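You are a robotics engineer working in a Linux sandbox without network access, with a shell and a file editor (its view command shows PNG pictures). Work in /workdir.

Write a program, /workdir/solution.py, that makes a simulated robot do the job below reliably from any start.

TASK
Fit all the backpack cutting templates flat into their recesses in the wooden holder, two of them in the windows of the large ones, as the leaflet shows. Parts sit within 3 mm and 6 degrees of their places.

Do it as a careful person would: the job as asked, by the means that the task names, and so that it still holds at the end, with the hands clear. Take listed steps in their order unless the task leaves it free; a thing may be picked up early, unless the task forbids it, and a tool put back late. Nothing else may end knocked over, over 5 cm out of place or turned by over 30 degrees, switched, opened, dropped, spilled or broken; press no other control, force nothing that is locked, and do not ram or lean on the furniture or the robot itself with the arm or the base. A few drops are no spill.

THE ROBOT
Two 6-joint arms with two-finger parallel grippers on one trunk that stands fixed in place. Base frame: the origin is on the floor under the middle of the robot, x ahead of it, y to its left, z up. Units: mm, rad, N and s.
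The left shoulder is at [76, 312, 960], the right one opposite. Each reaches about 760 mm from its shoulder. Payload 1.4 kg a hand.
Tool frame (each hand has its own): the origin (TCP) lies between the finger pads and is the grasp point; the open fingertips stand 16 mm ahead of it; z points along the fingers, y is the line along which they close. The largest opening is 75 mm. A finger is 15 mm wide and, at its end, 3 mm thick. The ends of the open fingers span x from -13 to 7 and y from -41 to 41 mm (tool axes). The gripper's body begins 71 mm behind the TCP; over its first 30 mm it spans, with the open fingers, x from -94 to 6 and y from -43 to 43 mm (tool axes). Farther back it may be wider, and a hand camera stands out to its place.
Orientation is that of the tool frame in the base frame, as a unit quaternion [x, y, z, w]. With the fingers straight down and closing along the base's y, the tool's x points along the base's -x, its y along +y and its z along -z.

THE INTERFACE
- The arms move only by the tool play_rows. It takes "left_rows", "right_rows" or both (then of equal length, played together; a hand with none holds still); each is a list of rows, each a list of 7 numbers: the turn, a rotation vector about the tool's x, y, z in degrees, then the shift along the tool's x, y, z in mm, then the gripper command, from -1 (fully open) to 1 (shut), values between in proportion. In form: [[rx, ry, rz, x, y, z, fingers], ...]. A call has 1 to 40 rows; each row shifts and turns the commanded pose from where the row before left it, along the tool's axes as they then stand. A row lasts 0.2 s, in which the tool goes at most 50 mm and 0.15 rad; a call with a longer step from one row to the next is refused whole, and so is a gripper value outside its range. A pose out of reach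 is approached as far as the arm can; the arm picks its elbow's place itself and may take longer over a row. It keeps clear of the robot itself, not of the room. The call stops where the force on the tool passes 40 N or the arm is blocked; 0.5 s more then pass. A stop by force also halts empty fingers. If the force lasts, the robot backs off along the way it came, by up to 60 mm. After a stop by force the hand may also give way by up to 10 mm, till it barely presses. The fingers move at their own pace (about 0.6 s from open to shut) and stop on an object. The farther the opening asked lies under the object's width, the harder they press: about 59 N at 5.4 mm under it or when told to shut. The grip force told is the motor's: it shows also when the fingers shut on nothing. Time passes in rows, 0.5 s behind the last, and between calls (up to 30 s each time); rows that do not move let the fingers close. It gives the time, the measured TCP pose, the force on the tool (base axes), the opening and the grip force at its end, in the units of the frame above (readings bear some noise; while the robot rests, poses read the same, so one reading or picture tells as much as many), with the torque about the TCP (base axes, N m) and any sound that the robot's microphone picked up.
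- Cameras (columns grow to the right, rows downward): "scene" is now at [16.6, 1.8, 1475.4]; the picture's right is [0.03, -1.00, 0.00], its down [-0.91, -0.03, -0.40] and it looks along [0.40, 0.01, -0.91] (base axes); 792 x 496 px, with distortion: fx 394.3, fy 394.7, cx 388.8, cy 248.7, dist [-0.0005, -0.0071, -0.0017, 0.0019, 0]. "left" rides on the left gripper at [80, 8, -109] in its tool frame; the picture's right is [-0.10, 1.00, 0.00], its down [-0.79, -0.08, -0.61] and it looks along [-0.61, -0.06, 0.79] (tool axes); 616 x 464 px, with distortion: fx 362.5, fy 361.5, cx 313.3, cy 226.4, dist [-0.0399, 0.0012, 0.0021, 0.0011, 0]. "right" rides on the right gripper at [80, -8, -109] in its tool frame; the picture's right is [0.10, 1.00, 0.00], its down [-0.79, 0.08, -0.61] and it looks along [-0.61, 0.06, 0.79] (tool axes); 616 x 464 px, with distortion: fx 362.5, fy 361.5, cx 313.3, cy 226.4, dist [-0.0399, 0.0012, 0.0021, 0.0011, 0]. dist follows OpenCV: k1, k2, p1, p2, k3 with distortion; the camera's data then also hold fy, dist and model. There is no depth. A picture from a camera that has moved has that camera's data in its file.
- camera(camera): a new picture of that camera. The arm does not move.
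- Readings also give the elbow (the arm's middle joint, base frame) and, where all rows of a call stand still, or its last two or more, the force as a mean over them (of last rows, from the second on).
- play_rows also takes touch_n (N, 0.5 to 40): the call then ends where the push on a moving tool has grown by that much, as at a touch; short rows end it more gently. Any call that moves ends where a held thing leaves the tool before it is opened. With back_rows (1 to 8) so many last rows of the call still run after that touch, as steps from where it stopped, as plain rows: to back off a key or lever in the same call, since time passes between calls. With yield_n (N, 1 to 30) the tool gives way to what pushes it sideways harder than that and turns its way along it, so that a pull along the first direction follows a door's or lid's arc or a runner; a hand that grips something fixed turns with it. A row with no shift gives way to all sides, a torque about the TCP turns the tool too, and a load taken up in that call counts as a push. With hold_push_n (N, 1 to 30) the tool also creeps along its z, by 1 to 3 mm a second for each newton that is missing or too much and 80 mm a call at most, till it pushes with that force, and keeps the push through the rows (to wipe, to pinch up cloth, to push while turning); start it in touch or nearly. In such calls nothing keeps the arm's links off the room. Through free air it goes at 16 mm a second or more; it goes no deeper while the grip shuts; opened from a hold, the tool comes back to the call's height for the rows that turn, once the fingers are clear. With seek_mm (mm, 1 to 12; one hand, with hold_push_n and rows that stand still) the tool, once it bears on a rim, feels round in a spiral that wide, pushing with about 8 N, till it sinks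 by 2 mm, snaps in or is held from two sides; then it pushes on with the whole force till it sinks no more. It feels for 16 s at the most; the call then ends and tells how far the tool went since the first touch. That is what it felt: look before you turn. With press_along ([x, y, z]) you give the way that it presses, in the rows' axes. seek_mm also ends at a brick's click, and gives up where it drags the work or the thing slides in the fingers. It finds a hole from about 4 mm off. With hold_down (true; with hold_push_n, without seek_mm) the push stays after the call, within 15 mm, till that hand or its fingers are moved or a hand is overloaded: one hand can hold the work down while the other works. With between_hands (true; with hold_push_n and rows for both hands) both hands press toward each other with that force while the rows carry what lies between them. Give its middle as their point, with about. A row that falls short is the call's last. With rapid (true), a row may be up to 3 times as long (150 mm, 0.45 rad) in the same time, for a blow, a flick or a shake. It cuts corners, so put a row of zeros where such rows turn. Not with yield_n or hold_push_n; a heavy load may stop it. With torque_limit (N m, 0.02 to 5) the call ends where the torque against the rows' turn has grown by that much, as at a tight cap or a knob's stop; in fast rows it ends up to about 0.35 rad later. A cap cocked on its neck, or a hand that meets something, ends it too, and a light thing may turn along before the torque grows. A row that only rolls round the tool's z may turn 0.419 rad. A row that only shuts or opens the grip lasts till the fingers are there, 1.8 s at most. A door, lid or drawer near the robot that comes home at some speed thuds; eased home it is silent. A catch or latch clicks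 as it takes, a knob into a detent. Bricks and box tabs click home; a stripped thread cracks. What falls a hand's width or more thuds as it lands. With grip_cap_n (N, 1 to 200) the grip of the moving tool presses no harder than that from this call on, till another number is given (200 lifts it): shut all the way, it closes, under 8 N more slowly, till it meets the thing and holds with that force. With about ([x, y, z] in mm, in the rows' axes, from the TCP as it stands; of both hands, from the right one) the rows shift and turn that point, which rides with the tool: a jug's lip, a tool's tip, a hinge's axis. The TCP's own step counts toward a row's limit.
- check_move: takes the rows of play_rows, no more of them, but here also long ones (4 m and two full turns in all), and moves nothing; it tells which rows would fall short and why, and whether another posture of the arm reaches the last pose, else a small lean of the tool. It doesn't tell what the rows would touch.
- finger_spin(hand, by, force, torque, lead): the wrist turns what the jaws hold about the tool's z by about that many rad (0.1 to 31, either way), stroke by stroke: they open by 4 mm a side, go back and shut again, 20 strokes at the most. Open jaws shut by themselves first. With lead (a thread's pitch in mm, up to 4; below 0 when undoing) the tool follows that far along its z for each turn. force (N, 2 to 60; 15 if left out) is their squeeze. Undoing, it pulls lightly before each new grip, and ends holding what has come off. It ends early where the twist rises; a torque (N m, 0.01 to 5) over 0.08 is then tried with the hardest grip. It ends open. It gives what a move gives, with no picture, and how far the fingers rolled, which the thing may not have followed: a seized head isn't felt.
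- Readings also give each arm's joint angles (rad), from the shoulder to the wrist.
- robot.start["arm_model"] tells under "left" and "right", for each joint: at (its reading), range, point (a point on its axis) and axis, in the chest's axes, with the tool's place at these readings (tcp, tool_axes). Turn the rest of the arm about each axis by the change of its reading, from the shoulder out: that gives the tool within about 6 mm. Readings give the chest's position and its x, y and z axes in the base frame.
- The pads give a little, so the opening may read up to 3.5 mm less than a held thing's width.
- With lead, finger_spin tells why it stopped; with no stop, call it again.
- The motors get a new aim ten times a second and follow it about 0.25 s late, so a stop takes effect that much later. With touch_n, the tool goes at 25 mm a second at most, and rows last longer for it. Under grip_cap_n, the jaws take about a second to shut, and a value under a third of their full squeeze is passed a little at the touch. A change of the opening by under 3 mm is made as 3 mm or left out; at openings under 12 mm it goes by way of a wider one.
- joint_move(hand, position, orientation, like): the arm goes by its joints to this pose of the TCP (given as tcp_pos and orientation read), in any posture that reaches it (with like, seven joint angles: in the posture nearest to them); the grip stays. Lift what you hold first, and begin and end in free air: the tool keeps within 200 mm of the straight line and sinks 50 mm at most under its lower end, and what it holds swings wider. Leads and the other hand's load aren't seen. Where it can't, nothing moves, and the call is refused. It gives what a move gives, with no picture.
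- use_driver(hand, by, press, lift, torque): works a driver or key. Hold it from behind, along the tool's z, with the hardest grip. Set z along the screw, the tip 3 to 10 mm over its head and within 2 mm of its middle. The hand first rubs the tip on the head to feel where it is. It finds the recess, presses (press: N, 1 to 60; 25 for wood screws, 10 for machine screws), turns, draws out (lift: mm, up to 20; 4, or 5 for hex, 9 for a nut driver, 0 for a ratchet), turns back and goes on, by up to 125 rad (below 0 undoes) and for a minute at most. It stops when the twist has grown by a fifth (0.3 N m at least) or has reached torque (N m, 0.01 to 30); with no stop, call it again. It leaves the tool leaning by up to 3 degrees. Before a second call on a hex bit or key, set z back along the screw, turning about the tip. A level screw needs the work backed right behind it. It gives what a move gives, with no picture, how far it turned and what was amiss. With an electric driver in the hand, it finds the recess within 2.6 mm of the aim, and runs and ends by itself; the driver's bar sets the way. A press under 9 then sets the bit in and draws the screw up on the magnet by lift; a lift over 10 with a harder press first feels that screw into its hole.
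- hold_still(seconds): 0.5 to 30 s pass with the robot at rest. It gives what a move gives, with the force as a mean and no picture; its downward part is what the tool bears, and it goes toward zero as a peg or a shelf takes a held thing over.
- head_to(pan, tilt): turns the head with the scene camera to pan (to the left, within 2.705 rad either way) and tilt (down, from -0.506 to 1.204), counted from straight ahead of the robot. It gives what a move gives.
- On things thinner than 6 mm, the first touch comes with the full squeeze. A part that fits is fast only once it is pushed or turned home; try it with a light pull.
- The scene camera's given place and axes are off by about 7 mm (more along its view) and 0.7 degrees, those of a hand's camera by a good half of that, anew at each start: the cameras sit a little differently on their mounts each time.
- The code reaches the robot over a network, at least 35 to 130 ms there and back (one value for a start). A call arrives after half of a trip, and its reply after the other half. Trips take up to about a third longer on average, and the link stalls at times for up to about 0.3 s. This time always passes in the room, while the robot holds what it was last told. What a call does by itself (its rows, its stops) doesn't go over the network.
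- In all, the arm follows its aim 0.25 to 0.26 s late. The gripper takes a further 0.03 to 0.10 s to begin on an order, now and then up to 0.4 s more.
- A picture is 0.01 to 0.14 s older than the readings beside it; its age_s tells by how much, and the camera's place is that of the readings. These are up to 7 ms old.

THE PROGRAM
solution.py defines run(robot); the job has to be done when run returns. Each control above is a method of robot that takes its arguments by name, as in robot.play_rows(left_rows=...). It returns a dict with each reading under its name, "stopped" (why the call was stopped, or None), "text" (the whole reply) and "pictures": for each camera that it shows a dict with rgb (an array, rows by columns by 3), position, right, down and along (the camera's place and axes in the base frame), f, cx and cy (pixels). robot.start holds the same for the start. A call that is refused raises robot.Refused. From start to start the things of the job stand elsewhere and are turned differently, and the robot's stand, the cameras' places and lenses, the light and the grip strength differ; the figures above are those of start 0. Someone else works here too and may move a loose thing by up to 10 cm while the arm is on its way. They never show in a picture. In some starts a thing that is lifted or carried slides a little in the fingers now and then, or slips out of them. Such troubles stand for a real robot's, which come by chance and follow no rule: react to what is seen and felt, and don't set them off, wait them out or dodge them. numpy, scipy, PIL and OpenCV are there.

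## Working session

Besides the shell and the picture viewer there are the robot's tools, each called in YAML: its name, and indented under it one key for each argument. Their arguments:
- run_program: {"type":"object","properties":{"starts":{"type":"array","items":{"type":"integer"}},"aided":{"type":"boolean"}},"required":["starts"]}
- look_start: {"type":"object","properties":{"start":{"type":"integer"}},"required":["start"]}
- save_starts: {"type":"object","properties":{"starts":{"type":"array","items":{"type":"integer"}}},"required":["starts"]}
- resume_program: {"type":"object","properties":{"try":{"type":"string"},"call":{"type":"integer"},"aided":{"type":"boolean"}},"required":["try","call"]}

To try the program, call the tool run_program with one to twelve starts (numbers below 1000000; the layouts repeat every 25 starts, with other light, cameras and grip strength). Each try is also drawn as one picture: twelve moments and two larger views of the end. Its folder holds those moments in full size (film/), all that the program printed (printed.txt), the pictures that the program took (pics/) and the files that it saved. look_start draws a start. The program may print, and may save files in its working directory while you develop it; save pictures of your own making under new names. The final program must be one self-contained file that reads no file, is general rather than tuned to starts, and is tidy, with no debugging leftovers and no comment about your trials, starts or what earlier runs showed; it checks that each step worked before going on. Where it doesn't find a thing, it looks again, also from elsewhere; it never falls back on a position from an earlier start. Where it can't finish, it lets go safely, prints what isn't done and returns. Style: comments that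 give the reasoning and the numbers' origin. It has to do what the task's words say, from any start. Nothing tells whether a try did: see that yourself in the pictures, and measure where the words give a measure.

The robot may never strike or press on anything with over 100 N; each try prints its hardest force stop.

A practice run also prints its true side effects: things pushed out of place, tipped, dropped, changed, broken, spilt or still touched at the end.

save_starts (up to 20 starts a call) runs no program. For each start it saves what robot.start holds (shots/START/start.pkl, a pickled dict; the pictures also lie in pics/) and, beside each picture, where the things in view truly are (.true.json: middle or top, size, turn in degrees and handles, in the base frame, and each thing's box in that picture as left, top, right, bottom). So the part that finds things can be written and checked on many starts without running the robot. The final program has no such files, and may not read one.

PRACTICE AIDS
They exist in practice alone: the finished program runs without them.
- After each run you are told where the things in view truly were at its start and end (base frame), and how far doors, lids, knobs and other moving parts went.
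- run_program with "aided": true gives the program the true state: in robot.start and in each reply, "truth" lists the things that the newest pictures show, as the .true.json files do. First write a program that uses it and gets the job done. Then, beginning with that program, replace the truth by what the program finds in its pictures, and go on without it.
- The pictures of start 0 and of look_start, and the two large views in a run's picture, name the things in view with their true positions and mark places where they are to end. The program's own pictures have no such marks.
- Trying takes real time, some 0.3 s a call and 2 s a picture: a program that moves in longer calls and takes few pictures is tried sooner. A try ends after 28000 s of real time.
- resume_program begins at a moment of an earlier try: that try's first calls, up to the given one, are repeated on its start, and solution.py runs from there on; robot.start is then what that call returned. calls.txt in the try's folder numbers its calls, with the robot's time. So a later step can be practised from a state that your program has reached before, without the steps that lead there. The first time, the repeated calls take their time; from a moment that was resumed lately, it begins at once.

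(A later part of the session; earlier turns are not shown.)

View /workdir/v/a.png

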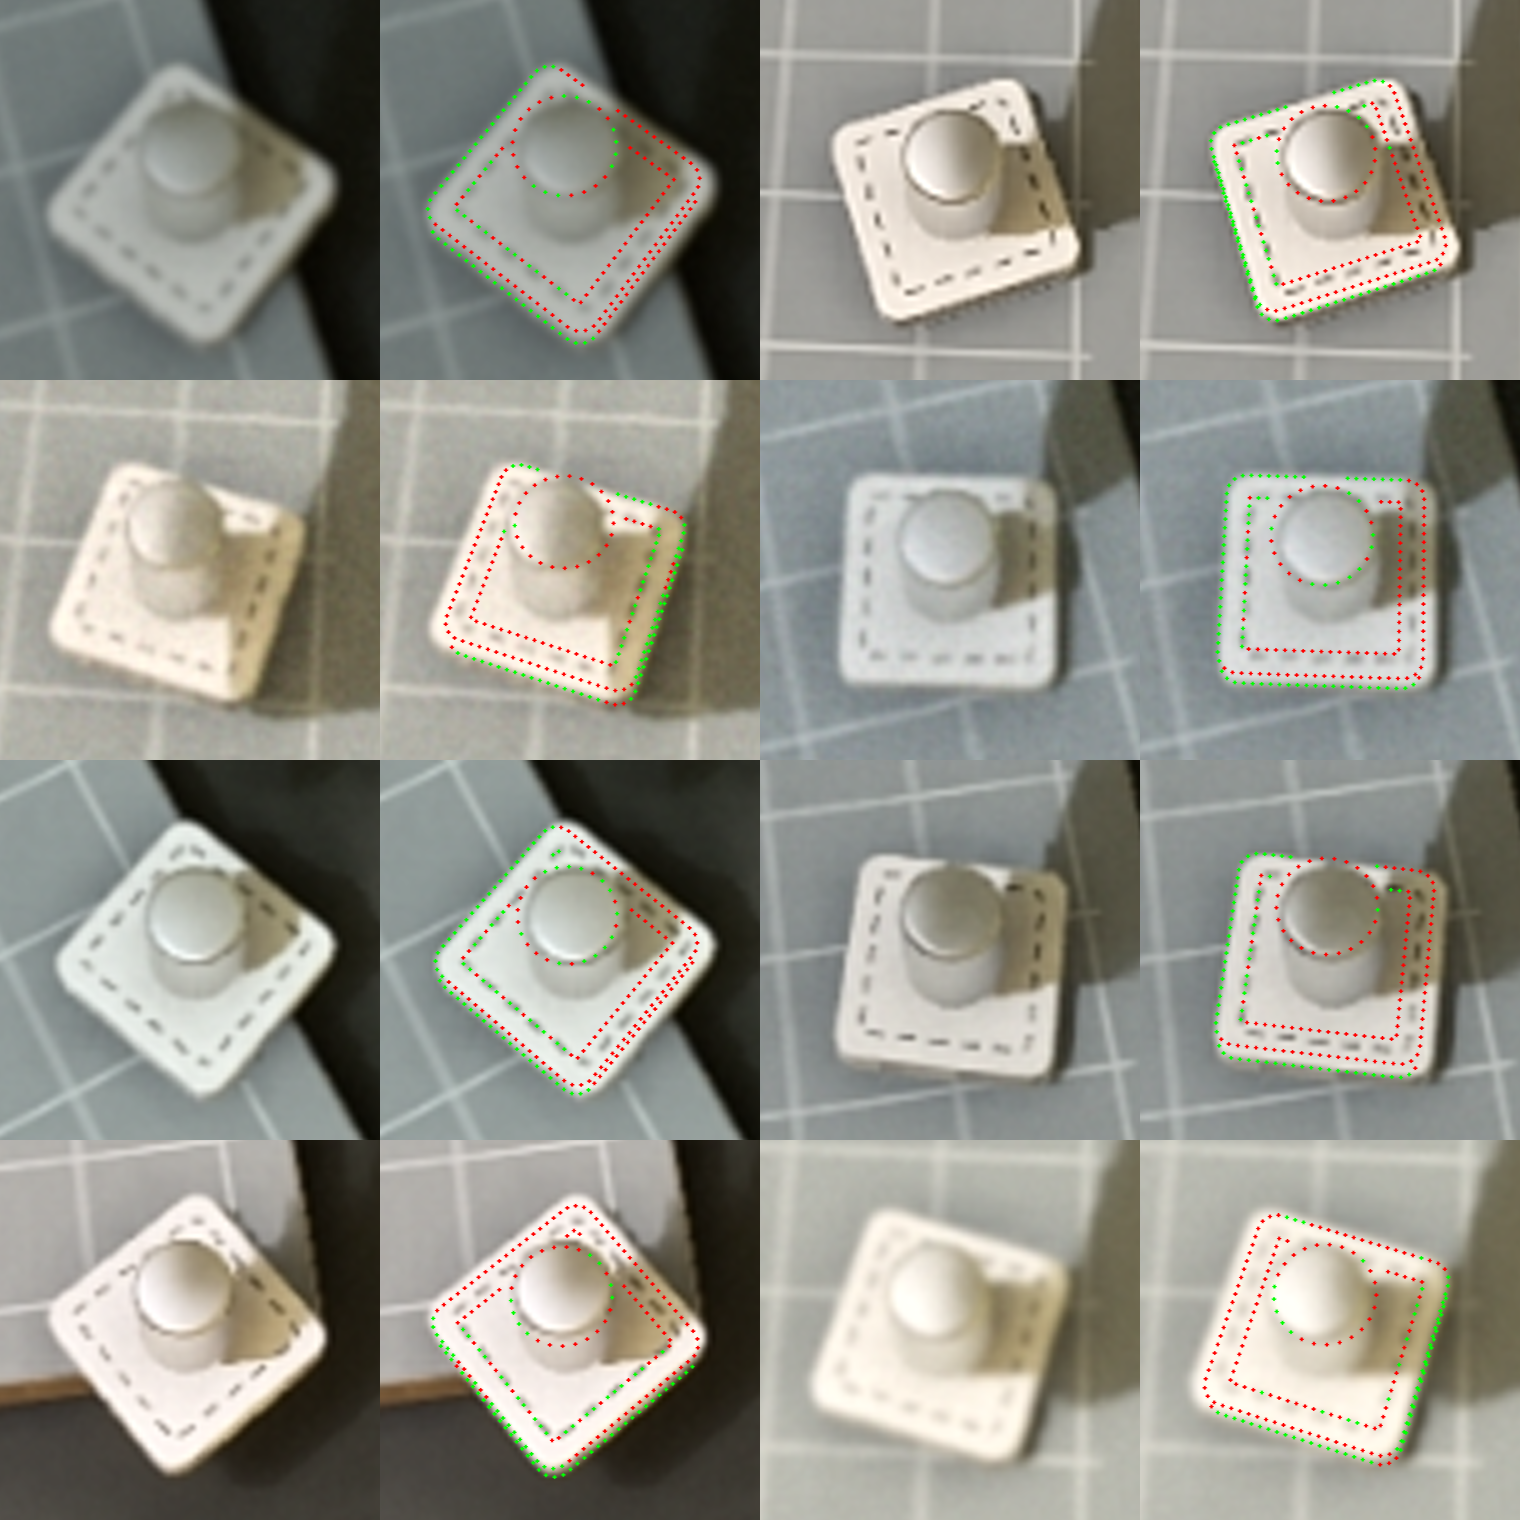

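```bash
cd /workdir; wc -l src/* dev/*.py; cat src/p1_math.py src/p2_shapes.py
```

```text
   134 src/p1_math.py
   225 src/p2_shapes.py
   200 src/p3_vision.py
    71 src/p4_room.py
   175 src/p5_arm.py
   120 src/p6_find.py
     8 dev/crop.py
     9 dev/data.py
     3 dev/dump.py
    39 dev/e2.py
    15 dev/e3.py
    54 dev/f.py
    31 dev/g.py
    72 dev/hb.py
    48 dev/k.py
    15 dev/kin0.py
    25 dev/lib.py
    13 dev/mont.py
     4 dev/quiet.py
     9 dev/t1.py
    26 dev/t10.py
    17 dev/t11.py
    13 dev/t12.py
    10 dev/t13.py
    21 dev/t14.py
    60 dev/t15.py
     8 dev/t2.py
    20 dev/t3.py
    12 dev/t4.py
    10 dev/t5.py
    15 dev/t6.py
    16 dev/t7.py
    21 dev/t8.py
    32 dev/t9.py
    19 dev/u1.py
    19 dev/u2.py
    10 dev/u3.py
    18 dev/u4.py
     6 dev/u5.py
     3 dev/u6.py
    12 dev/u7.py
     9 dev/w1.py
     9 dev/w10.py
    15 dev/w2.py
    18 dev/w3.py
    25 dev/w4.py
    21 dev/w5.py
    16 dev/w6.py
    17 dev/w7.py
    10 dev/w8.py
    12 dev/w9.py
    25 dev/x1.py
   109 dev/x2.py
   111 dev/x3.py
    25 dev/xb.py
  2060 total
"""Fit the eleven backpack templates into the wooden holder, in the order of the leaflet.

Lengths are mm and angles rad. A pose is a 4x4 matrix; most helpers also take stacks of them.
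"""
import cv2
import numpy as np
from scipy.spatial import ConvexHull
from scipy.spatial.transform import Rotation

DEG = np.pi / 180
RNG = np.random.default_rng(1)


# ---------------------------------------------------------------------------------------- poses

def rot(axis, angle):
    angle = np.asarray(angle, float)
    T = np.zeros(angle.shape + (4, 4))
    i, j = (axis + 1) % 3, (axis + 2) % 3
    T[..., axis, axis] = T[..., 3, 3] = 1
    T[..., i, i] = T[..., j, j] = np.cos(angle)
    T[..., j, i] = np.sin(angle)
    T[..., i, j] = -np.sin(angle)
    return T


def shift(*p):
    p = np.asarray(p[0], float) if len(p) == 1 else np.stack(np.broadcast_arrays(*p), -1)
    T = np.zeros(p.shape[:-1] + (4, 4)) + np.eye(4)
    T[..., :3, 3] = p
    return T


def transposed(M):
    return np.swapaxes(M, -1, -2)


def inv(T):
    out = np.zeros_like(T)
    out[..., :3, :3] = transposed(T[..., :3, :3])
    out[..., :3, 3:] = -out[..., :3, :3] @ T[..., :3, 3:]
    out[..., 3, 3] = 1
    return out


def to_pose(v):
    """Shift and rotation vector (six numbers) as a pose."""
    v = np.asarray(v, float)
    T = shift(v[..., :3])
    T[..., :3, :3] = Rotation.from_rotvec(v[..., 3:].reshape(-1, 3)).as_matrix().reshape(v.shape[:-1] + (3, 3))
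    return T


def to_six(T):
    turn = Rotation.from_matrix(T[..., :3, :3].reshape(-1, 3, 3)).as_rotvec().reshape(T.shape[:-2] + (3,))
    return np.concatenate([T[..., :3, 3], turn], -1)


def carry(T, points):
    return np.asarray(points, float) @ transposed(T[..., :3, :3]) + T[..., None, :3, 3]


def norm(v):
    return np.linalg.norm(v, axis=-1)


def unit(v):
    return v / (norm(v)[..., None] + 1e-9)


def at_height(xy, z):
    return np.concatenate([xy, np.zeros(xy.shape[:-1] + (1,)) + z], -1)


def heading(T):
    return np.arctan2(T[..., 1, 0] - T[..., 0, 1], T[..., 0, 0] + T[..., 1, 1])


def lean(T):
    """Angle between a pose's z and the vertical."""
    return np.arccos(np.clip(T[..., 2, 2], -1, 1))


def spread(mm, degrees):
    """Standard deviations of a pose's six numbers; each argument is one value or three."""
    return np.r_[np.ones(3) * mm, np.ones(3) * degrees * DEG]


def grid(*axes):
    return np.stack(np.meshgrid(*axes, indexing="ij"), -1).reshape(-1, len(axes))


# ----------------------------------------------------------------------------------- kinematics
# Link lengths and joint ranges are those of robot.start["arm_model"]. The third reading of each
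# arm is a fixed joint and is left out. The right arm (side -1) mirrors the left (side +1).

JOINT_LOW = np.array([-2.583, -1.536, 0.035, -1.536, 0.035, -2.059])
JOINT_HIGH = np.array([3.019, 2.059, 3.054, 1.536, 3.107, 2.059])
UPPER_ARM, FOREARM, WRIST_DROP = 264.0, np.array([245.0, 0.0, 60.0]), 74.0
WRIST_TO_TCP = np.array([-44.0, 0.0, -166.35])


def shoulder(side):
    return np.array([60.0, 300.0 * side, 960.0])


def forward(side, q):
    quarter = np.pi / 2
    return (shift(shoulder(side)) @ rot(2, -side * q[..., 0]) @ shift(20, 0, 0) @ rot(1, q[..., 1])
            @ shift(0, 0, UPPER_ARM) @ rot(1, q[..., 2] - quarter) @ shift(FOREARM)
            @ rot(1, q[..., 3] - quarter) @ shift(0, 0, -WRIST_DROP) @ rot(0, side * (q[..., 4] - quarter))
            @ rot(2, side * q[..., 5]) @ shift(WRIST_TO_TCP) @ rot(1, np.pi))


def backward(side, T):
    """Joint angles (elbow up) for tool poses, and how far in rad they are from any limit."""
    flange = T @ rot(1, np.pi)
    wrist = flange[..., :3, 3] - flange[..., :3, :3] @ WRIST_TO_TCP - shoulder(side)
    azimuth = np.arctan2(wrist[..., 1], wrist[..., 0])
    R = rot(2, -azimuth) @ flange
    pitch = np.arctan2(R[..., 0, 2], R[..., 2, 2])
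    swing = -np.arcsin(np.clip(R[..., 1, 2], -1, 1))
    roll = np.arctan2(R[..., 1, 0], R[..., 1, 1])
    out = norm(wrist[..., :2]) - 20 + WRIST_DROP * np.sin(pitch)
    up = wrist[..., 2] + WRIST_DROP * np.cos(pitch)
    fore = norm(FOREARM)
    bend = np.arccos(np.clip((out ** 2 + up ** 2 - UPPER_ARM ** 2 - fore ** 2) / (2 * UPPER_ARM * fore), -1, 1))
    lift = np.arctan2(out, up) - np.arctan2(fore * np.sin(bend), UPPER_ARM + fore * np.cos(bend))
    elbow = bend + np.arctan2(FOREARM[2], FOREARM[0])
    q = np.stack([-side * azimuth, lift, elbow, pitch + np.pi - lift - elbow,
                  side * swing + np.pi / 2, side * roll], -1)
    # A bend under 0.25 rad counts as stretched: there the elbow no longer changes the reach.
    return q, np.minimum(np.minimum(q - JOINT_LOW, JOINT_HIGH - q).min(-1), (bend - 0.25) / 2)


# --------------------------------------------------------------------------------------- shapes
# All sizes were measured in close pictures of the set. An outline is a list of corners
# (x, y, radius), counter-clockwise. The holder's frame has its origin in the middle of its top
# face, x along its length and y toward the row of tall recesses.

PLATE, KNOB_TOP, KNOB_RADIUS = 6.0, 24.0, 6.0   # the recesses are as deep as a plate is thick
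GAP = 0.72                                      # between a template and the wall of its recess
STITCH_INSET = 3.0
HOLDER_OUTLINE = [(-176, -88, 6), (176, -88, 6), (176, 88, 6), (-176, 88, 6)]
BOARD_OUTLINE = [(-400, -110, 0.1), (400, -110, 0.1), (400, 110, 0.1), (-400, 110, 0.1)]
HOLDER_HEIGHT, BOARD_HEIGHT = 18.0, 18.0

# What a point of a model looks like across its edge.
FALLING, ANY_STEP, LIGHT_LINE, DARK_LINE = range(4)
WHITE, BLACK = "white", "black"


class Outline:
    """A convex polygon with rounded corners."""

    def __init__(self, corners, grow=0.0):
        corners = np.array(corners, float)
        self.along = unit(np.roll(corners[:, :2], -1, 0) - corners[:, :2])
        self.out = np.c_[self.along[:, 1], -self.along[:, 0]]
        before = np.roll(self.out, 1, 0)
        mitre = (before + self.out) / (1 + (before * self.out).sum(1))[:, None]
        self.radius = np.maximum(corners[:, 2] + grow, 0.01)
        self.centre = corners[:, :2] + (grow - self.radius)[:, None] * mitre
        fine, normal = self.sample(1.5)
        self.normals, first = np.unique(normal.round(3), axis=0, return_index=True)
        self.limits = (fine[first] * self.normals).sum(1)

    def sample(self, step):
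        """Evenly spaced points on the outline and their outward normals."""
        angle = np.unwrap(np.arctan2(*np.r_[self.out[-1:], self.out].T[::-1]))
        ends = np.c_[angle[:-1], angle[1:]]
        sides = ((np.roll(self.centre, -1, 0) - self.centre) * self.along).sum(1)
        run = np.r_[0, np.cumsum(np.c_[self.radius * np.diff(angle), np.maximum(sides, 1e-6)].ravel())]
        count = max(8, round(run[-1] / step))
        s = (np.arange(count) + 0.5) * run[-1] / count
        piece = np.searchsorted(run, s) - 1
        i, straight = piece // 2, piece % 2
        a = np.interp(s, run, np.r_[ends.ravel(), angle[-1]])
        normal = np.c_[np.cos(a), np.sin(a)]
        slide = straight * (s - run[piece])
        return self.centre[i] + self.radius[i, None] * normal + slide[:, None] * self.along[i], normal

    def outside(self, xy):
        """Distance from the outline, below zero inside it."""
        return (xy @ self.normals.T - self.limits).max(-1)


def moved(corners, dx, dy):
    return [(x + dx, y + dy, r) for x, y, r in corners]


def mirrored(corners):
    return [(-x, y, r) for x, y, r in corners[::-1]]


def tangents(normal):
    return at_height(np.stack([-normal[..., 1], normal[..., 0]], -1), 0)


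def joined(count, pieces):
    """Stack pieces (points, directions, kind, weights) of an edge model for `count` poses."""
    sizes = [p[0].shape[-2] for p in pieces]
    points, directions = (np.concatenate([np.broadcast_to(p[k], (count, n, 3)) for p, n in zip(pieces, sizes)], 1)
                          for k in (0, 1))
    weights = np.concatenate([np.broadcast_to(p[3], (count, n)) for p, n in zip(pieces, sizes)], 1)
    return points, directions, np.repeat([p[2] for p in pieces], sizes), weights.astype(float)


class Template:
    """One template. Its frame lies on its underside, with z along the knob."""

    def __init__(self, name, colour, corners, knob, slot, window=None, turns=1, stitch=LIGHT_LINE, host=None):
        self.name, self.colour, self.turns, self.stitch_kind, self.host = name, colour, turns, stitch, host
        self.corners = moved(corners, -knob[0], -knob[1])
        self.outline = Outline(self.corners)
        self.stitch = Outline(self.corners, -STITCH_INSET)
        self.window = window and Outline(moved(window, -knob[0], -knob[1]), GAP)
        self.seat = shift(slot[0] + knob[0], slot[1] + knob[1], -PLATE)
        self.recess = Outline(moved(corners, *slot), GAP)
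        xy = grid(*[np.arange(-80, 80, 3.0) + 1.5] * 2)
        self.face = xy[self.covers(xy)]
        self.middle = np.r_[self.face.mean(0), PLATE / 2]
        xy = grid(*[np.arange(-80, 80, np.sqrt(len(self.face) / 10))] * 2)
        xy = xy[self.covers(xy, -0.3)]
        self.inner = at_height(xy, 1 + (PLATE - 2) * (np.arange(len(xy)) % 2)[:, None])
        self.rim = self.outline.sample(3)[0]
        self.size = norm(self.rim - self.middle[:2]).max()
        ring = KNOB_RADIUS * rot(2, np.arange(12) * np.pi / 6)[:, :2, 0]
        self.plate_points = np.r_[at_height(self.rim, 0), at_height(self.rim, PLATE)]
        self.knob_points = np.concatenate([at_height(ring, z) for z in (PLATE, 12, 18, KNOB_TOP)])
        self.points = np.r_[self.plate_points, self.knob_points]
        self.hull = ConvexHull(self.points)
        self.samples = {}
        self.pose = None      # where it was last seen or put, in the world
        self.seated = False

    def covers(self, xy, margin=0.0):
        inside = self.outline.outside(xy) < margin
        return inside & (self.window.outside(xy) > -margin) if self.window else inside

    def attitudes(self, count):
        """Random ways to lie other than flat: leaning on an edge, or toppled onto a face of the hull."""
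        a, b, c = np.moveaxis(self.points[self.hull.simplices], 1, 0)
        normals = self.hull.equations[:, :3]
        area = norm(np.cross(b - a, c - a)) * (normals[:, 2] > -0.9)
        toppled = normals[RNG.choice(len(area), count // 2, p=area / area.sum())]
        tilt = np.r_[np.arccos(-toppled[:, 2]), RNG.uniform(8, 65, count // 2) * DEG]
        toward = np.r_[np.arctan2(toppled[:, 1], toppled[:, 0]), RNG.uniform(0, 2 * np.pi, count // 2)]
        return RNG.permutation(rot(2, RNG.uniform(0, 2 * np.pi, len(tilt))) @ rot(1, tilt) @ rot(2, -toward))

    def edges(self, eye, step):
        """The edges that show from each of the points `eye`, given in the template's frame."""
        if step not in self.samples:
            spacing = step * np.sqrt(self.size / 30)
            rims = [self.outline.sample(spacing)]
            if self.window:
                xy, normal = self.window.sample(spacing)
                rims.append((xy, -normal))
            ring = rot(2, np.linspace(0, 2 * np.pi, max(8, round(38 / step)), endpoint=False))[:, :2, 0]
            self.samples[step] = [np.concatenate(a) for a in zip(*rims)], self.stitch.sample(spacing), ring
        (rim, out), (seam, seam_out), ring = self.samples[step]
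        height = eye[:, 2:]
        facing = ((eye[:, None, :2] - rim) * out).sum(-1) > 0
        above, below = height > PLATE, height < 0
        across = tangents(unit(eye[:, None, :2]))[..., :2] * KNOB_RADIUS
        levels = np.arange(PLATE + 4, KNOB_TOP - 1, step)[:, None]
        flanks = np.concatenate([at_height(s * across + 0 * levels, levels) for s in (1, -1)], 1)
        # An edge against the background always shows; one between two faces only in some light.
        points, directions, kinds, weights = joined(len(eye), [
            (at_height(rim, PLATE), tangents(out), ANY_STEP, np.where(above & facing, 0.3, above | facing)),
            (at_height(rim, 0), tangents(out), ANY_STEP, np.where(below & facing, 0.3, below | facing)),
            (at_height(seam, PLATE), tangents(seam_out), self.stitch_kind, unit(eye)[:, 2:] > 0.25),
            (at_height(ring * KNOB_RADIUS, KNOB_TOP - 0.2), tangents(ring), ANY_STEP,
             0.6 * ((height > KNOB_TOP) | (eye[:, :2] @ ring.T > 0))),
            (flanks, np.array([0, 0, 1.0]), ANY_STEP, 0.6 * (np.abs(unit(eye)[:, 2:]) < 0.9))])
        sight = unit(eye[:, None] - points)
        on_knob = points[..., 2] > PLATE + 1
        nearest = -(points[..., :2] * sight[..., :2]).sum(-1) / (norm(sight[..., :2]) ** 2 + 1e-6)
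        nearest = np.clip(nearest, 0, (KNOB_TOP + 1 - points[..., 2]) / np.maximum(sight[..., 2], 1e-3))
        passing = points + nearest[..., None] * sight
        behind_knob = ~on_knob & (norm(passing[..., :2]) < KNOB_RADIUS + 1) & (passing[..., 2] > PLATE - 1)
        weights[behind_knob] = 0
        if (height < PLATE).any():
            down = (PLATE / 2 - points[..., 2]) / np.minimum(sight[..., 2], -1e-3)
            crossing = (points + down[..., None] * sight)[on_knob][:, :2]
            weights[on_knob] *= ~self.covers(crossing, 1.5)
        return points, directions, kinds, weights


def make_templates():
    """The set, in the order of the leaflet. A colour is a hue in degrees and a strength, see CHROMA."""
    gusset = [(-18, -45, 3), (18, -45, 3), (18, 45, 3), (-18, 24.5, 8)]
    strap = [(-11, -50, 3), (2, -50, 3), (11, 34, 3), (-11, 50, 3)]
    patch = [(0, -18, 2.5), (18, 0, 2.5), (0, 18, 2.5), (-18, 0, 2.5)]
    pocket = [(-25, -20, 3), (25, -20, 3), (25, 20, 15), (-25, 20, 15)]
    front = Template("front panel", (173, 0.3), [(-39, -52, 10), (39, -52, 10), (31, 52, 20), (-31, 52, 20)],
                     (0, 26), (48, 26), window=moved(pocket, 0, -19))
    back = Template("back panel", (-114, 0.27), [(-39, -52, 3), (39, -52, 3), (39, 52, 26), (-39, 52, 26)],
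                    (0, -20), (-48, 26), window=moved(patch, 0, 22))
    return [
        front, back,
        Template("lash patch", WHITE, patch, (0, 0), (-48, 48), turns=4, stitch=DARK_LINE, host=back),
        Template("front pocket", (83, 0.65), pocket, (0, 0), (48, 7), stitch=DARK_LINE, host=front),
        Template("left gusset", (65, 0.7), gusset, (0, -6), (-115, 26)),
        Template("right gusset", (-38, 0.22), mirrored(gusset), (0, -6), (115, 26)),
        Template("left strap", (36, 0.62), strap, (-1, 10), (-154, 26)),
        Template("right strap", (-153, 0.5), mirrored(strap), (1, 10), (154, 26)),
        Template("handle", BLACK, [(-26, -11, 2), (26, -11, 2), (36, 0, 2), (26, 11, 2), (-26, 11, 2),
                                          (-36, 0, 2)], (0, 0), (110, -58), turns=2),
        Template("side pocket", (3, 0.22), [(-17, -17, 8), (17, -17, 8), (22, 17, 2), (-22, 17, 2)],
                 (0, 0), (-105, -58), stitch=DARK_LINE),
        Template("bag floor", (54, 0.3), [(-39, -19, 14), (39, -19, 14), (39, 19, 3), (-39, 19, 3)],
                 (0, 0), (0, -58))]


class Holder:
    """The holder's edges, and points on its light top and in its dark recesses."""

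    def __init__(self, templates):
        self.outline = Outline(HOLDER_OUTLINE)
        self.cut = [t for t in templates if not t.host]
        xy = grid(np.arange(-173, 174, 7.2), np.arange(-84, 85, 7.0))
        distance = np.min([t.recess.outside(xy) for t in self.cut], 0)
        clear = np.abs(distance) > 1.5
        self.face, self.shade = at_height(xy[clear], 0), np.sign(distance[clear])
        self.pose = None

    def edges(self, eye, step):
        xy, out = self.outline.sample(step)
        facing = ((eye[:, None, :2] - xy) * out).sum(-1) > 0
        pieces = [(at_height(xy, 0), tangents(out), ANY_STEP, np.where(facing, 0.3, 0.7))]
        for t in self.cut:
            xy, out = t.recess.sample(step)
            wall_hidden = ((eye[:, None, :2] - xy) * out).sum(-1) > 0
            pieces.append((at_height(xy, 0), tangents(out), FALLING, np.where(wall_hidden, 1.0, 0.5)))
        return joined(len(eye), pieces)


# One finger in the tool frame, with y counted from its pad. The first list follows its outline
# as the hand camera sees it; the others are hulls of its lower and upper half.
FINGER_OUTLINE = np.array([(7.2, 22.15, -46.3), (7.0, 7.45, -10.5), (7.1, 2.53, 16.8), (6.4, 0.07, 16.2),
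                           (-3.8, 0.1, 16.3), (-16.4, 0, 1.5), (-41.5, 1.6, -26.5)])
FINGER_WAIST = [(x, y, -10.5) for x in (7, -28) for y in (0, 7.5)]
FINGER_HULLS = [np.array(FINGER_WAIST + [(x, y, 16.5) for x in (7, -4.2) for y in (0, 2.6)]),
                np.array(FINGER_WAIST + [(7, 22.5, -46), (7, 25.5, -56), (7, 25, -66), (7, 0, -66), (-56, 0, -36),
                                         (-94, 0, -53), (-94, 25, -60)])]


def both_fingers(points, opening):
    return [(points + [0, opening / 2, 0]) * [1, side, 1] for side in (1, -1)]


def finger_edges(opening):
    pieces = []
    for line in both_fingers(FINGER_OUTLINE, opening):
        for a, b, count in zip(line, line[1:], (24, 14, 2, 5, 10, 14)):
            pieces.append((np.linspace(a, b, count + 2)[1:-1], unit(b - a), ANY_STEP, 1))
    return lambda eye, step: joined(len(eye), pieces)
```

```bash
cd /workdir; cat src/p3_vision.py src/p4_room.py
```

```text
# --------------------------------------------------------------------------------------- vision

def sample(image, uv):
    """Interpolated values of an image at any array of pixel positions, zero outside it."""
    flat = uv.reshape(-1, 2).astype("f4")
    rows = np.r_[flat, np.zeros((-len(flat) % 2048, 2), "f4")].reshape(-1, 2048, 2)
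    values = cv2.remap(image, rows, None, cv2.INTER_LINEAR)
    return values.reshape((-1,) + image.shape[2:])[:len(flat)].reshape(uv.shape[:-1] + image.shape[2:])


def blur(image, sigma):
    return cv2.GaussianBlur(image.astype("f4"), (0, 0), sigma)


def disc(diameter):
    return cv2.getStructuringElement(cv2.MORPH_ELLIPSE, (int(diameter) | 1,) * 2)


class View:
    """A picture, with a mask of the pixels that nothing known hides."""

    def __init__(self, picture, thinnest=5):
        self.picture, self.rgb = picture, picture["rgb"]
        # On a log scale an edge is as strong in shadow as in light; the 30 keeps grain out of black.
        self.log = np.log(blur(self.rgb, 0.6) + 30)
        # The board's grid and the stitching are thin light lines; steps are sought with them wiped out.
        self.solid = cv2.morphologyEx(self.log, cv2.MORPH_OPEN, disc(thinnest))
        dx, dy = (cv2.Sobel(self.solid, -1, *order) for order in ((1, 0), (0, 1)))
        xx, xy, yy = (blur(m.sum(2), 1.0) for m in (dx * dx, dx * dy, dy * dy))
        self.grain = np.stack([xx - yy, 2 * xy], -1) / (xx + yy + 1e-6)[..., None]
        self.contrast = np.sqrt((xx + yy) / 3) / 4
        self.free = np.ones(self.rgb.shape[:2], "f4")
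        self.pose = shift(picture["position"])
        axes = np.stack([picture["right"], picture["down"], picture["along"]], 1)
        self.pose[:3, :3] = Rotation.from_matrix(axes).as_matrix()

    def project(self, points):
        """Pixels of points in the camera's frame. Points behind it land far outside the picture."""
        p = self.picture
        depth = np.maximum(points[..., 2], 1)
        x, y = np.clip(points[..., 0] / depth, -2, 2), np.clip(points[..., 1] / depth, -2, 2)
        x = np.where(depth > 1, x, 2)
        k1, k2, p1, p2, k3 = p.get("dist", (0,) * 5)
        r2 = np.minimum(x * x + y * y, 2.5)
        radial = 1 + r2 * (k1 + r2 * (k2 + r2 * k3))
        return np.stack([p["f"] * (x * radial + 2 * p1 * x * y + p2 * (r2 + 2 * x * x)) + p["cx"],
                         p.get("fy", p["f"]) * (y * radial + p1 * (r2 + 2 * y * y) + 2 * p2 * x * y) + p["cy"]], -1)

    def pixels(self, world_points):
        return self.project(carry(inv(self.pose), world_points))

    def ray(self, uv):
        """The direction in the world that a pixel looks along."""
        p = self.picture
        ray = np.r_[(uv - [p["cx"], p["cy"]]) / p["f"], 1]
        ray[:2] += (uv - self.project(100 * ray)) / p["f"]
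        return self.pose[:3, :3] @ ray

    def hide(self, points, margin=2):
        """Mask the hull of points given in the camera's frame."""
        points = points[points[:, 2] > 10]
        if len(points) > 2:
            hull = cv2.convexHull(self.project(points).round().astype("i4"))
            cv2.fillConvexPoly(self.free, hull, 0)
            cv2.polylines(self.free, [hull], True, 0, 2 * margin)

    def measure(self, T, edges, reach, step):
        """For poses T of a model in the camera's frame, seek each edge point within `reach` pixels.

        Gives the offsets found, how clear each edge is (0 to 1), the points' weights, and the
        derivative of the offsets by a small move of the model in its own frame.
        """
        points, directions, kinds, weights = edges(inv(T)[:, :3, 3], step)
        seen = carry(T, points)
        uv = self.project(seen)
        directions = directions @ transposed(T[:, :3, :3])
        along = unit(self.project(seen + 0.1 * directions) - uv)
        weights = weights * np.sqrt(1.001 - (directions * unit(seen)).sum(-1) ** 2)   # foreshortening
        across = np.stack([-along[..., 1], along[..., 0]], -1)
        hidden = np.minimum(sample(self.free, uv + 2 * across), sample(self.free, uv - 2 * across)) < 0.99
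        live = (weights > 0) & ~hidden
        offset, clear = np.zeros(live.shape), np.zeros(live.shape)
        if live.any():
            offset[live], clear[live] = self.seek_edges(uv[live], across[live], (kinds + 0 * live)[live], reach)
        depth = np.maximum(seen[..., 2:], 10)
        gradient = np.concatenate([across, -(across * seen[..., :2]).sum(-1, keepdims=True) / depth], -1)
        gradient = gradient * self.picture["f"] / depth @ T[:, :3, :3]
        slope = np.concatenate([gradient, np.cross(points, gradient)], -1)
        return offset, clear, weights * live, slope, weights.sum(1)

    def seek_edges(self, uv, across, kinds, reach):
        steps = np.arange(-reach - 3, reach + 4, dtype="f4")
        line = uv.astype("f4")[:, None] + across.astype("f4")[:, None] * steps[:, None]
        solid = kinds <= ANY_STEP
        colour = np.empty(line.shape[:2] + (3,), "f4")
        for which, image in ((solid, self.solid), (~solid, self.log)):
            if which.any():
                colour[which] = sample(image, line[which])
        grey = (colour[..., 0] + colour[..., 1] + colour[..., 2]) / 3
        response = grey[:, 3:-1] - grey[:, 1:-3]
        pick = kinds == ANY_STEP
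        change = colour[pick, 3:-1] - colour[pick, 1:-3]
        response[pick] = np.sqrt(np.einsum("ijk,ijk->ij", change, change) / 3)
        for kind, sign in ((LIGHT_LINE, 1), (DARK_LINE, -1)):
            g = sign * grey[kinds == kind]
            rise, fall = g[:, 2:-2] - g[:, :-4], g[:, 2:-2] - g[:, 4:]
            response[kinds == kind] = np.minimum((rise + fall) / 2, 3 * np.maximum(np.minimum(rise, fall), 0) + 0.03)
        steps, middle = steps[3:-3], response[:, 1:-1]
        peak = (middle >= response[:, :-2]) & (middle > response[:, 2:]) & (sample(self.free, line[:, 3:-3]) > 0.99)
        # Beyond about 6 % of contrast, nearness counts for more than strength.
        merit = np.maximum(middle, 0) * peak
        merit = merit / (merit + 0.06) * np.exp(-0.5 * (steps / reach) ** 2)
        best, rows = merit.argmax(1), np.arange(len(uv))
        a, b, c = (response[rows, best + k] for k in range(3))
        offset = steps[best] + np.clip(0.5 * (a - c) / np.minimum(a - 2 * b + c, -1e-6), -0.5, 0.5)
        # A step counts only if it runs the model's way: `grain` holds its doubled angle.
        doubled = np.stack([across[:, 0] ** 2 - across[:, 1] ** 2, 2 * across[:, 0] * across[:, 1]], -1)
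        parallel = (sample(self.grain, uv + offset[:, None] * across) * doubled).sum(1)
        parallel = np.where(solid, np.clip((parallel - 0.7 + 0.1 * reach) / 0.25, 0, 1), 1)
        return offset, np.clip((b - 0.015) / 0.05, 0, 1) * parallel * (merit.max(1) > 0)

    def score(self, T, edges, step, tolerance=0.7):
        """The share of a model's visible edges that lie where they belong, and the share that is visible."""
        offset, clear, weights, _, whole = self.measure(T, edges, 3, step)
        hits = weights * clear * np.exp(-0.5 * (offset / tolerance) ** 2)
        return hits.sum(1) / (0.9 * weights.sum(1) + 0.1 * whole + 1), weights.mean(1)

    def fit(self, T, edges, reaches, step, prior, anchor=None):
        """Draw poses T onto the picture's edges; `prior` is the inverse covariance about `anchor`."""
        anchor = T if anchor is None else anchor
        for reach in reaches:
            offset, clear, weights, slope, _ = self.measure(T, edges, reach, step)
            pull = (to_six(inv(anchor) @ T) @ prior)[..., None]
            move, noise = np.zeros((len(T), 6, 1)), 0.25 * reach
            for _ in range(3):
                miss = (offset - (slope @ move)[..., 0]) / noise
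                weighted = transposed(slope * (weights * clear / (1 + miss ** 2) ** 2 / noise ** 2 / 2)[..., None])
                firmness = weighted @ slope
                move = np.linalg.solve(firmness + prior, weighted @ offset[..., None] - pull)
            T = T @ to_pose(move[..., 0])
        return T, firmness

    def sift(self, guesses, anchors, edges, prior, reaches, step, judge):
        """Fit many guesses coarsely: the poses, and what `judge` makes of their scores."""
        poses, merits = [], []
        for i in range(0, len(guesses), 200):
            poses.append(self.fit(guesses[i:i + 200], edges, reaches, step, prior, anchors[i:i + 200])[0])
            merits.append(judge(poses[-1], *self.score(poses[-1], edges, step, 1.2)))
        return np.concatenate(poses), np.concatenate(merits)

    def best_fit(self, guesses, edges, prior, anchor=None, step=1.5, judge=lambda T, share, visible: share):
        """Fit many guesses coarsely and the best few finely: pose, score, and inverse covariance."""
        anchors = guesses if anchor is None else np.broadcast_to(anchor, guesses.shape)
        for keep, reaches, spacing in ((40, (8, 8, 6, 4), 3 * step), (6, (5, 4, 3), 2 * step)):
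            if len(guesses) > keep:
                guesses, merits = self.sift(guesses, anchors, edges, prior, reaches, spacing, judge)
                order = np.argsort(-merits)[:keep]
                guesses, anchors = guesses[order], anchors[order]
        T, firmness = self.fit(guesses, edges, (4, 3, 2, 2), step, prior, anchors)
        scores = judge(T, *self.score(T, edges, step))
        best = scores.argmax()
        return T[best], scores[best], firmness[best]


def firm(deviations):
    return np.diag(np.asarray(deviations, float) ** -2)


def find_mount(view, nominal, opening):
    """The camera's true place on the hand, from the outline of the open fingers."""
    # The mounts scatter by 2 mm sideways, 4 mm along the view and 0.2 degrees.
    steps = np.arange(-6, 7, 2.0)
    guesses = inv(nominal @ shift(grid(steps, steps, np.arange(-12, 13, 4.0))))
    T, score, _ = view.best_fit(guesses, finger_edges(opening), firm(spread(4, 0.2)), inv(nominal))
    return inv(T), score


def holder_likeness(view, holder, T):
    """For poses T in the camera's frame, the correlation of the picture with the holder's pattern."""
    grey, out = blur(view.log.mean(2), 1.0), []
    for i in range(0, len(T), 1000):
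        uv = view.project(carry(T[i:i + 1000], holder.face))
        weight = (sample(view.free, uv) > 0.99) + 1e-6
        share = weight.mean(1)
        weight /= weight.sum(1, keepdims=True)
        a, b = (v - (weight * v).sum(1, keepdims=True) for v in (sample(grey, uv), holder.shade))
        out.append((weight * a * b).sum(1) * np.minimum(1, share / 0.3)
                   / np.sqrt(((weight * a * a).sum(1) + 0.01) * ((weight * b * b).sum(1) + 0.01)))
    return np.concatenate(out)


def search_holder(view, holder, guesses, jitter):
    """Breed the likeliest of many rough poses; `jitter(n)` gives n random moves of the holder."""
    for scale in (0.5, 0.35, 0.25, 0.15, 0.1, 0):
        guesses = guesses[np.argsort(-holder_likeness(view, holder, guesses))[:50]]
        if scale:
            guesses = np.r_[guesses, np.repeat(guesses, 20, 0) @ to_pose(scale * jitter(1000))]
    return guesses[:24]


# ------------------------------------------------------------------------------------ the room

def hull_cloud(corners, spacing):
    """Points on the surface of a convex body, about `spacing` apart."""
    corners = np.array(corners, float)
    points = []
    for a, b, c in corners[ConvexHull(corners).simplices]:
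        n = int(max(norm(b - a), norm(c - a), norm(c - b)) / spacing) + 1
        points += [a + (b - a) * i / n + (c - a) * j / n for i in range(n + 1) for j in range(n + 1 - i)]
    points = np.r_[corners, points]
    first = np.unique((points / spacing).round(), axis=0, return_index=True)[1]
    return points[np.union1d(first, np.arange(len(corners)))]


FINGER_CLOUDS = hull_cloud(FINGER_HULLS[0], 5), hull_cloud(FINGER_HULLS[1], 14)
# The gripper's body, the camera, and the wrist's motors.
BODY_CLOUD = np.concatenate([hull_cloud(grid(*box), 30) for box in (
    ((-94, 7), (-43, 43), (-101, -62)), ((72, 106), (-22, 22), (-136, -100)), ((-85, 0), (-42, 42), (-270, -101)))])


class Room:
    """A height map of what the hands must keep clear of."""

    CELL, ORIGIN, SHAPE = 2.0, np.array([0.0, -1000.0]), (600, 1000)

    def __init__(self, holder, board, templates, without=None):
        self.cells = self.ORIGIN + self.CELL * grid(*map(np.arange, self.SHAPE)).reshape(self.SHAPE + (2,))
        self.table = board[2, 3] - BOARD_HEIGHT
        x, y = np.moveaxis(self.local(board), -1, 0)
        self.ground = np.where((np.abs(x) < 400) & (np.abs(y) < 110), board[2, 3], self.table)
        x, y = np.moveaxis(self.local(holder.pose), -1, 0)
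        self.ground[(np.abs(x) < 176) & (np.abs(y) < 88)] = holder.pose[2, 3]
        self.board, self.levels = board, (holder.pose[2, 3], board[2, 3], self.table)
        xy = grid(np.arange(-450, 451, 10.0), np.arange(-140, 141, 10.0))
        self.plain = carry(board, at_height(xy[np.abs(xy[:, 0]) > 185], 0))
        things = self.ground.copy()
        # The leaflet, 420 wide and 266 high, stands behind the board and leans back by 27 degrees.
        x, y = np.moveaxis(self.local(board), -1, 0)
        behind = (np.abs(x - 35) < 220) & (y > 115)
        things[behind] = self.table + np.minimum((y[behind] - 115) / np.tan(27 * DEG), 270)
        for t in templates:
            if t.pose is not None and t is not without:
                body = carry(t.pose, np.r_[t.points, at_height(t.face, PLATE), [(0, 0, KNOB_TOP)]])
                np.maximum.at(things, self.index(body), body[:, 2])
        self.near, self.far = (cv2.dilate(things.astype("f4"), disc(cells)) for cells in (3, 11))

    def local(self, pose):
        return (self.cells - pose[:2, 3]) @ pose[:2, :2]

    def index(self, points):
        cell = np.clip(((points[..., :2] - self.ORIGIN) / self.CELL).round().astype(int), 0, np.array(self.SHAPE) - 1)
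        return cell[..., 0], cell[..., 1]

    def height(self, points):
        return self.ground[self.index(points)]

    def may_lie(self, point):
        x, y, _ = carry(inv(self.board), point[None])[0]
        return abs(x) < 620 and -200 < y < (115 if abs(x - 35) < 220 else 260)

    def above(self, poses, cloud, heights):
        points = carry(poses, cloud)
        return (points[..., 2] - heights[self.index(points)]).min(-1)

    def clearance(self, tools, opening):
        """Free height under the hand. All but the fingers' ends keep 10 mm aside and 5 mm more above."""
        tips, roots = (np.concatenate(both_fingers(cloud, opening)) for cloud in FINGER_CLOUDS)
        roots = roots[roots[:, 2] < -12]
        return np.minimum(self.above(tools, tips, self.near), self.above(tools, np.r_[roots, BODY_CLOUD], self.far) - 5)
```

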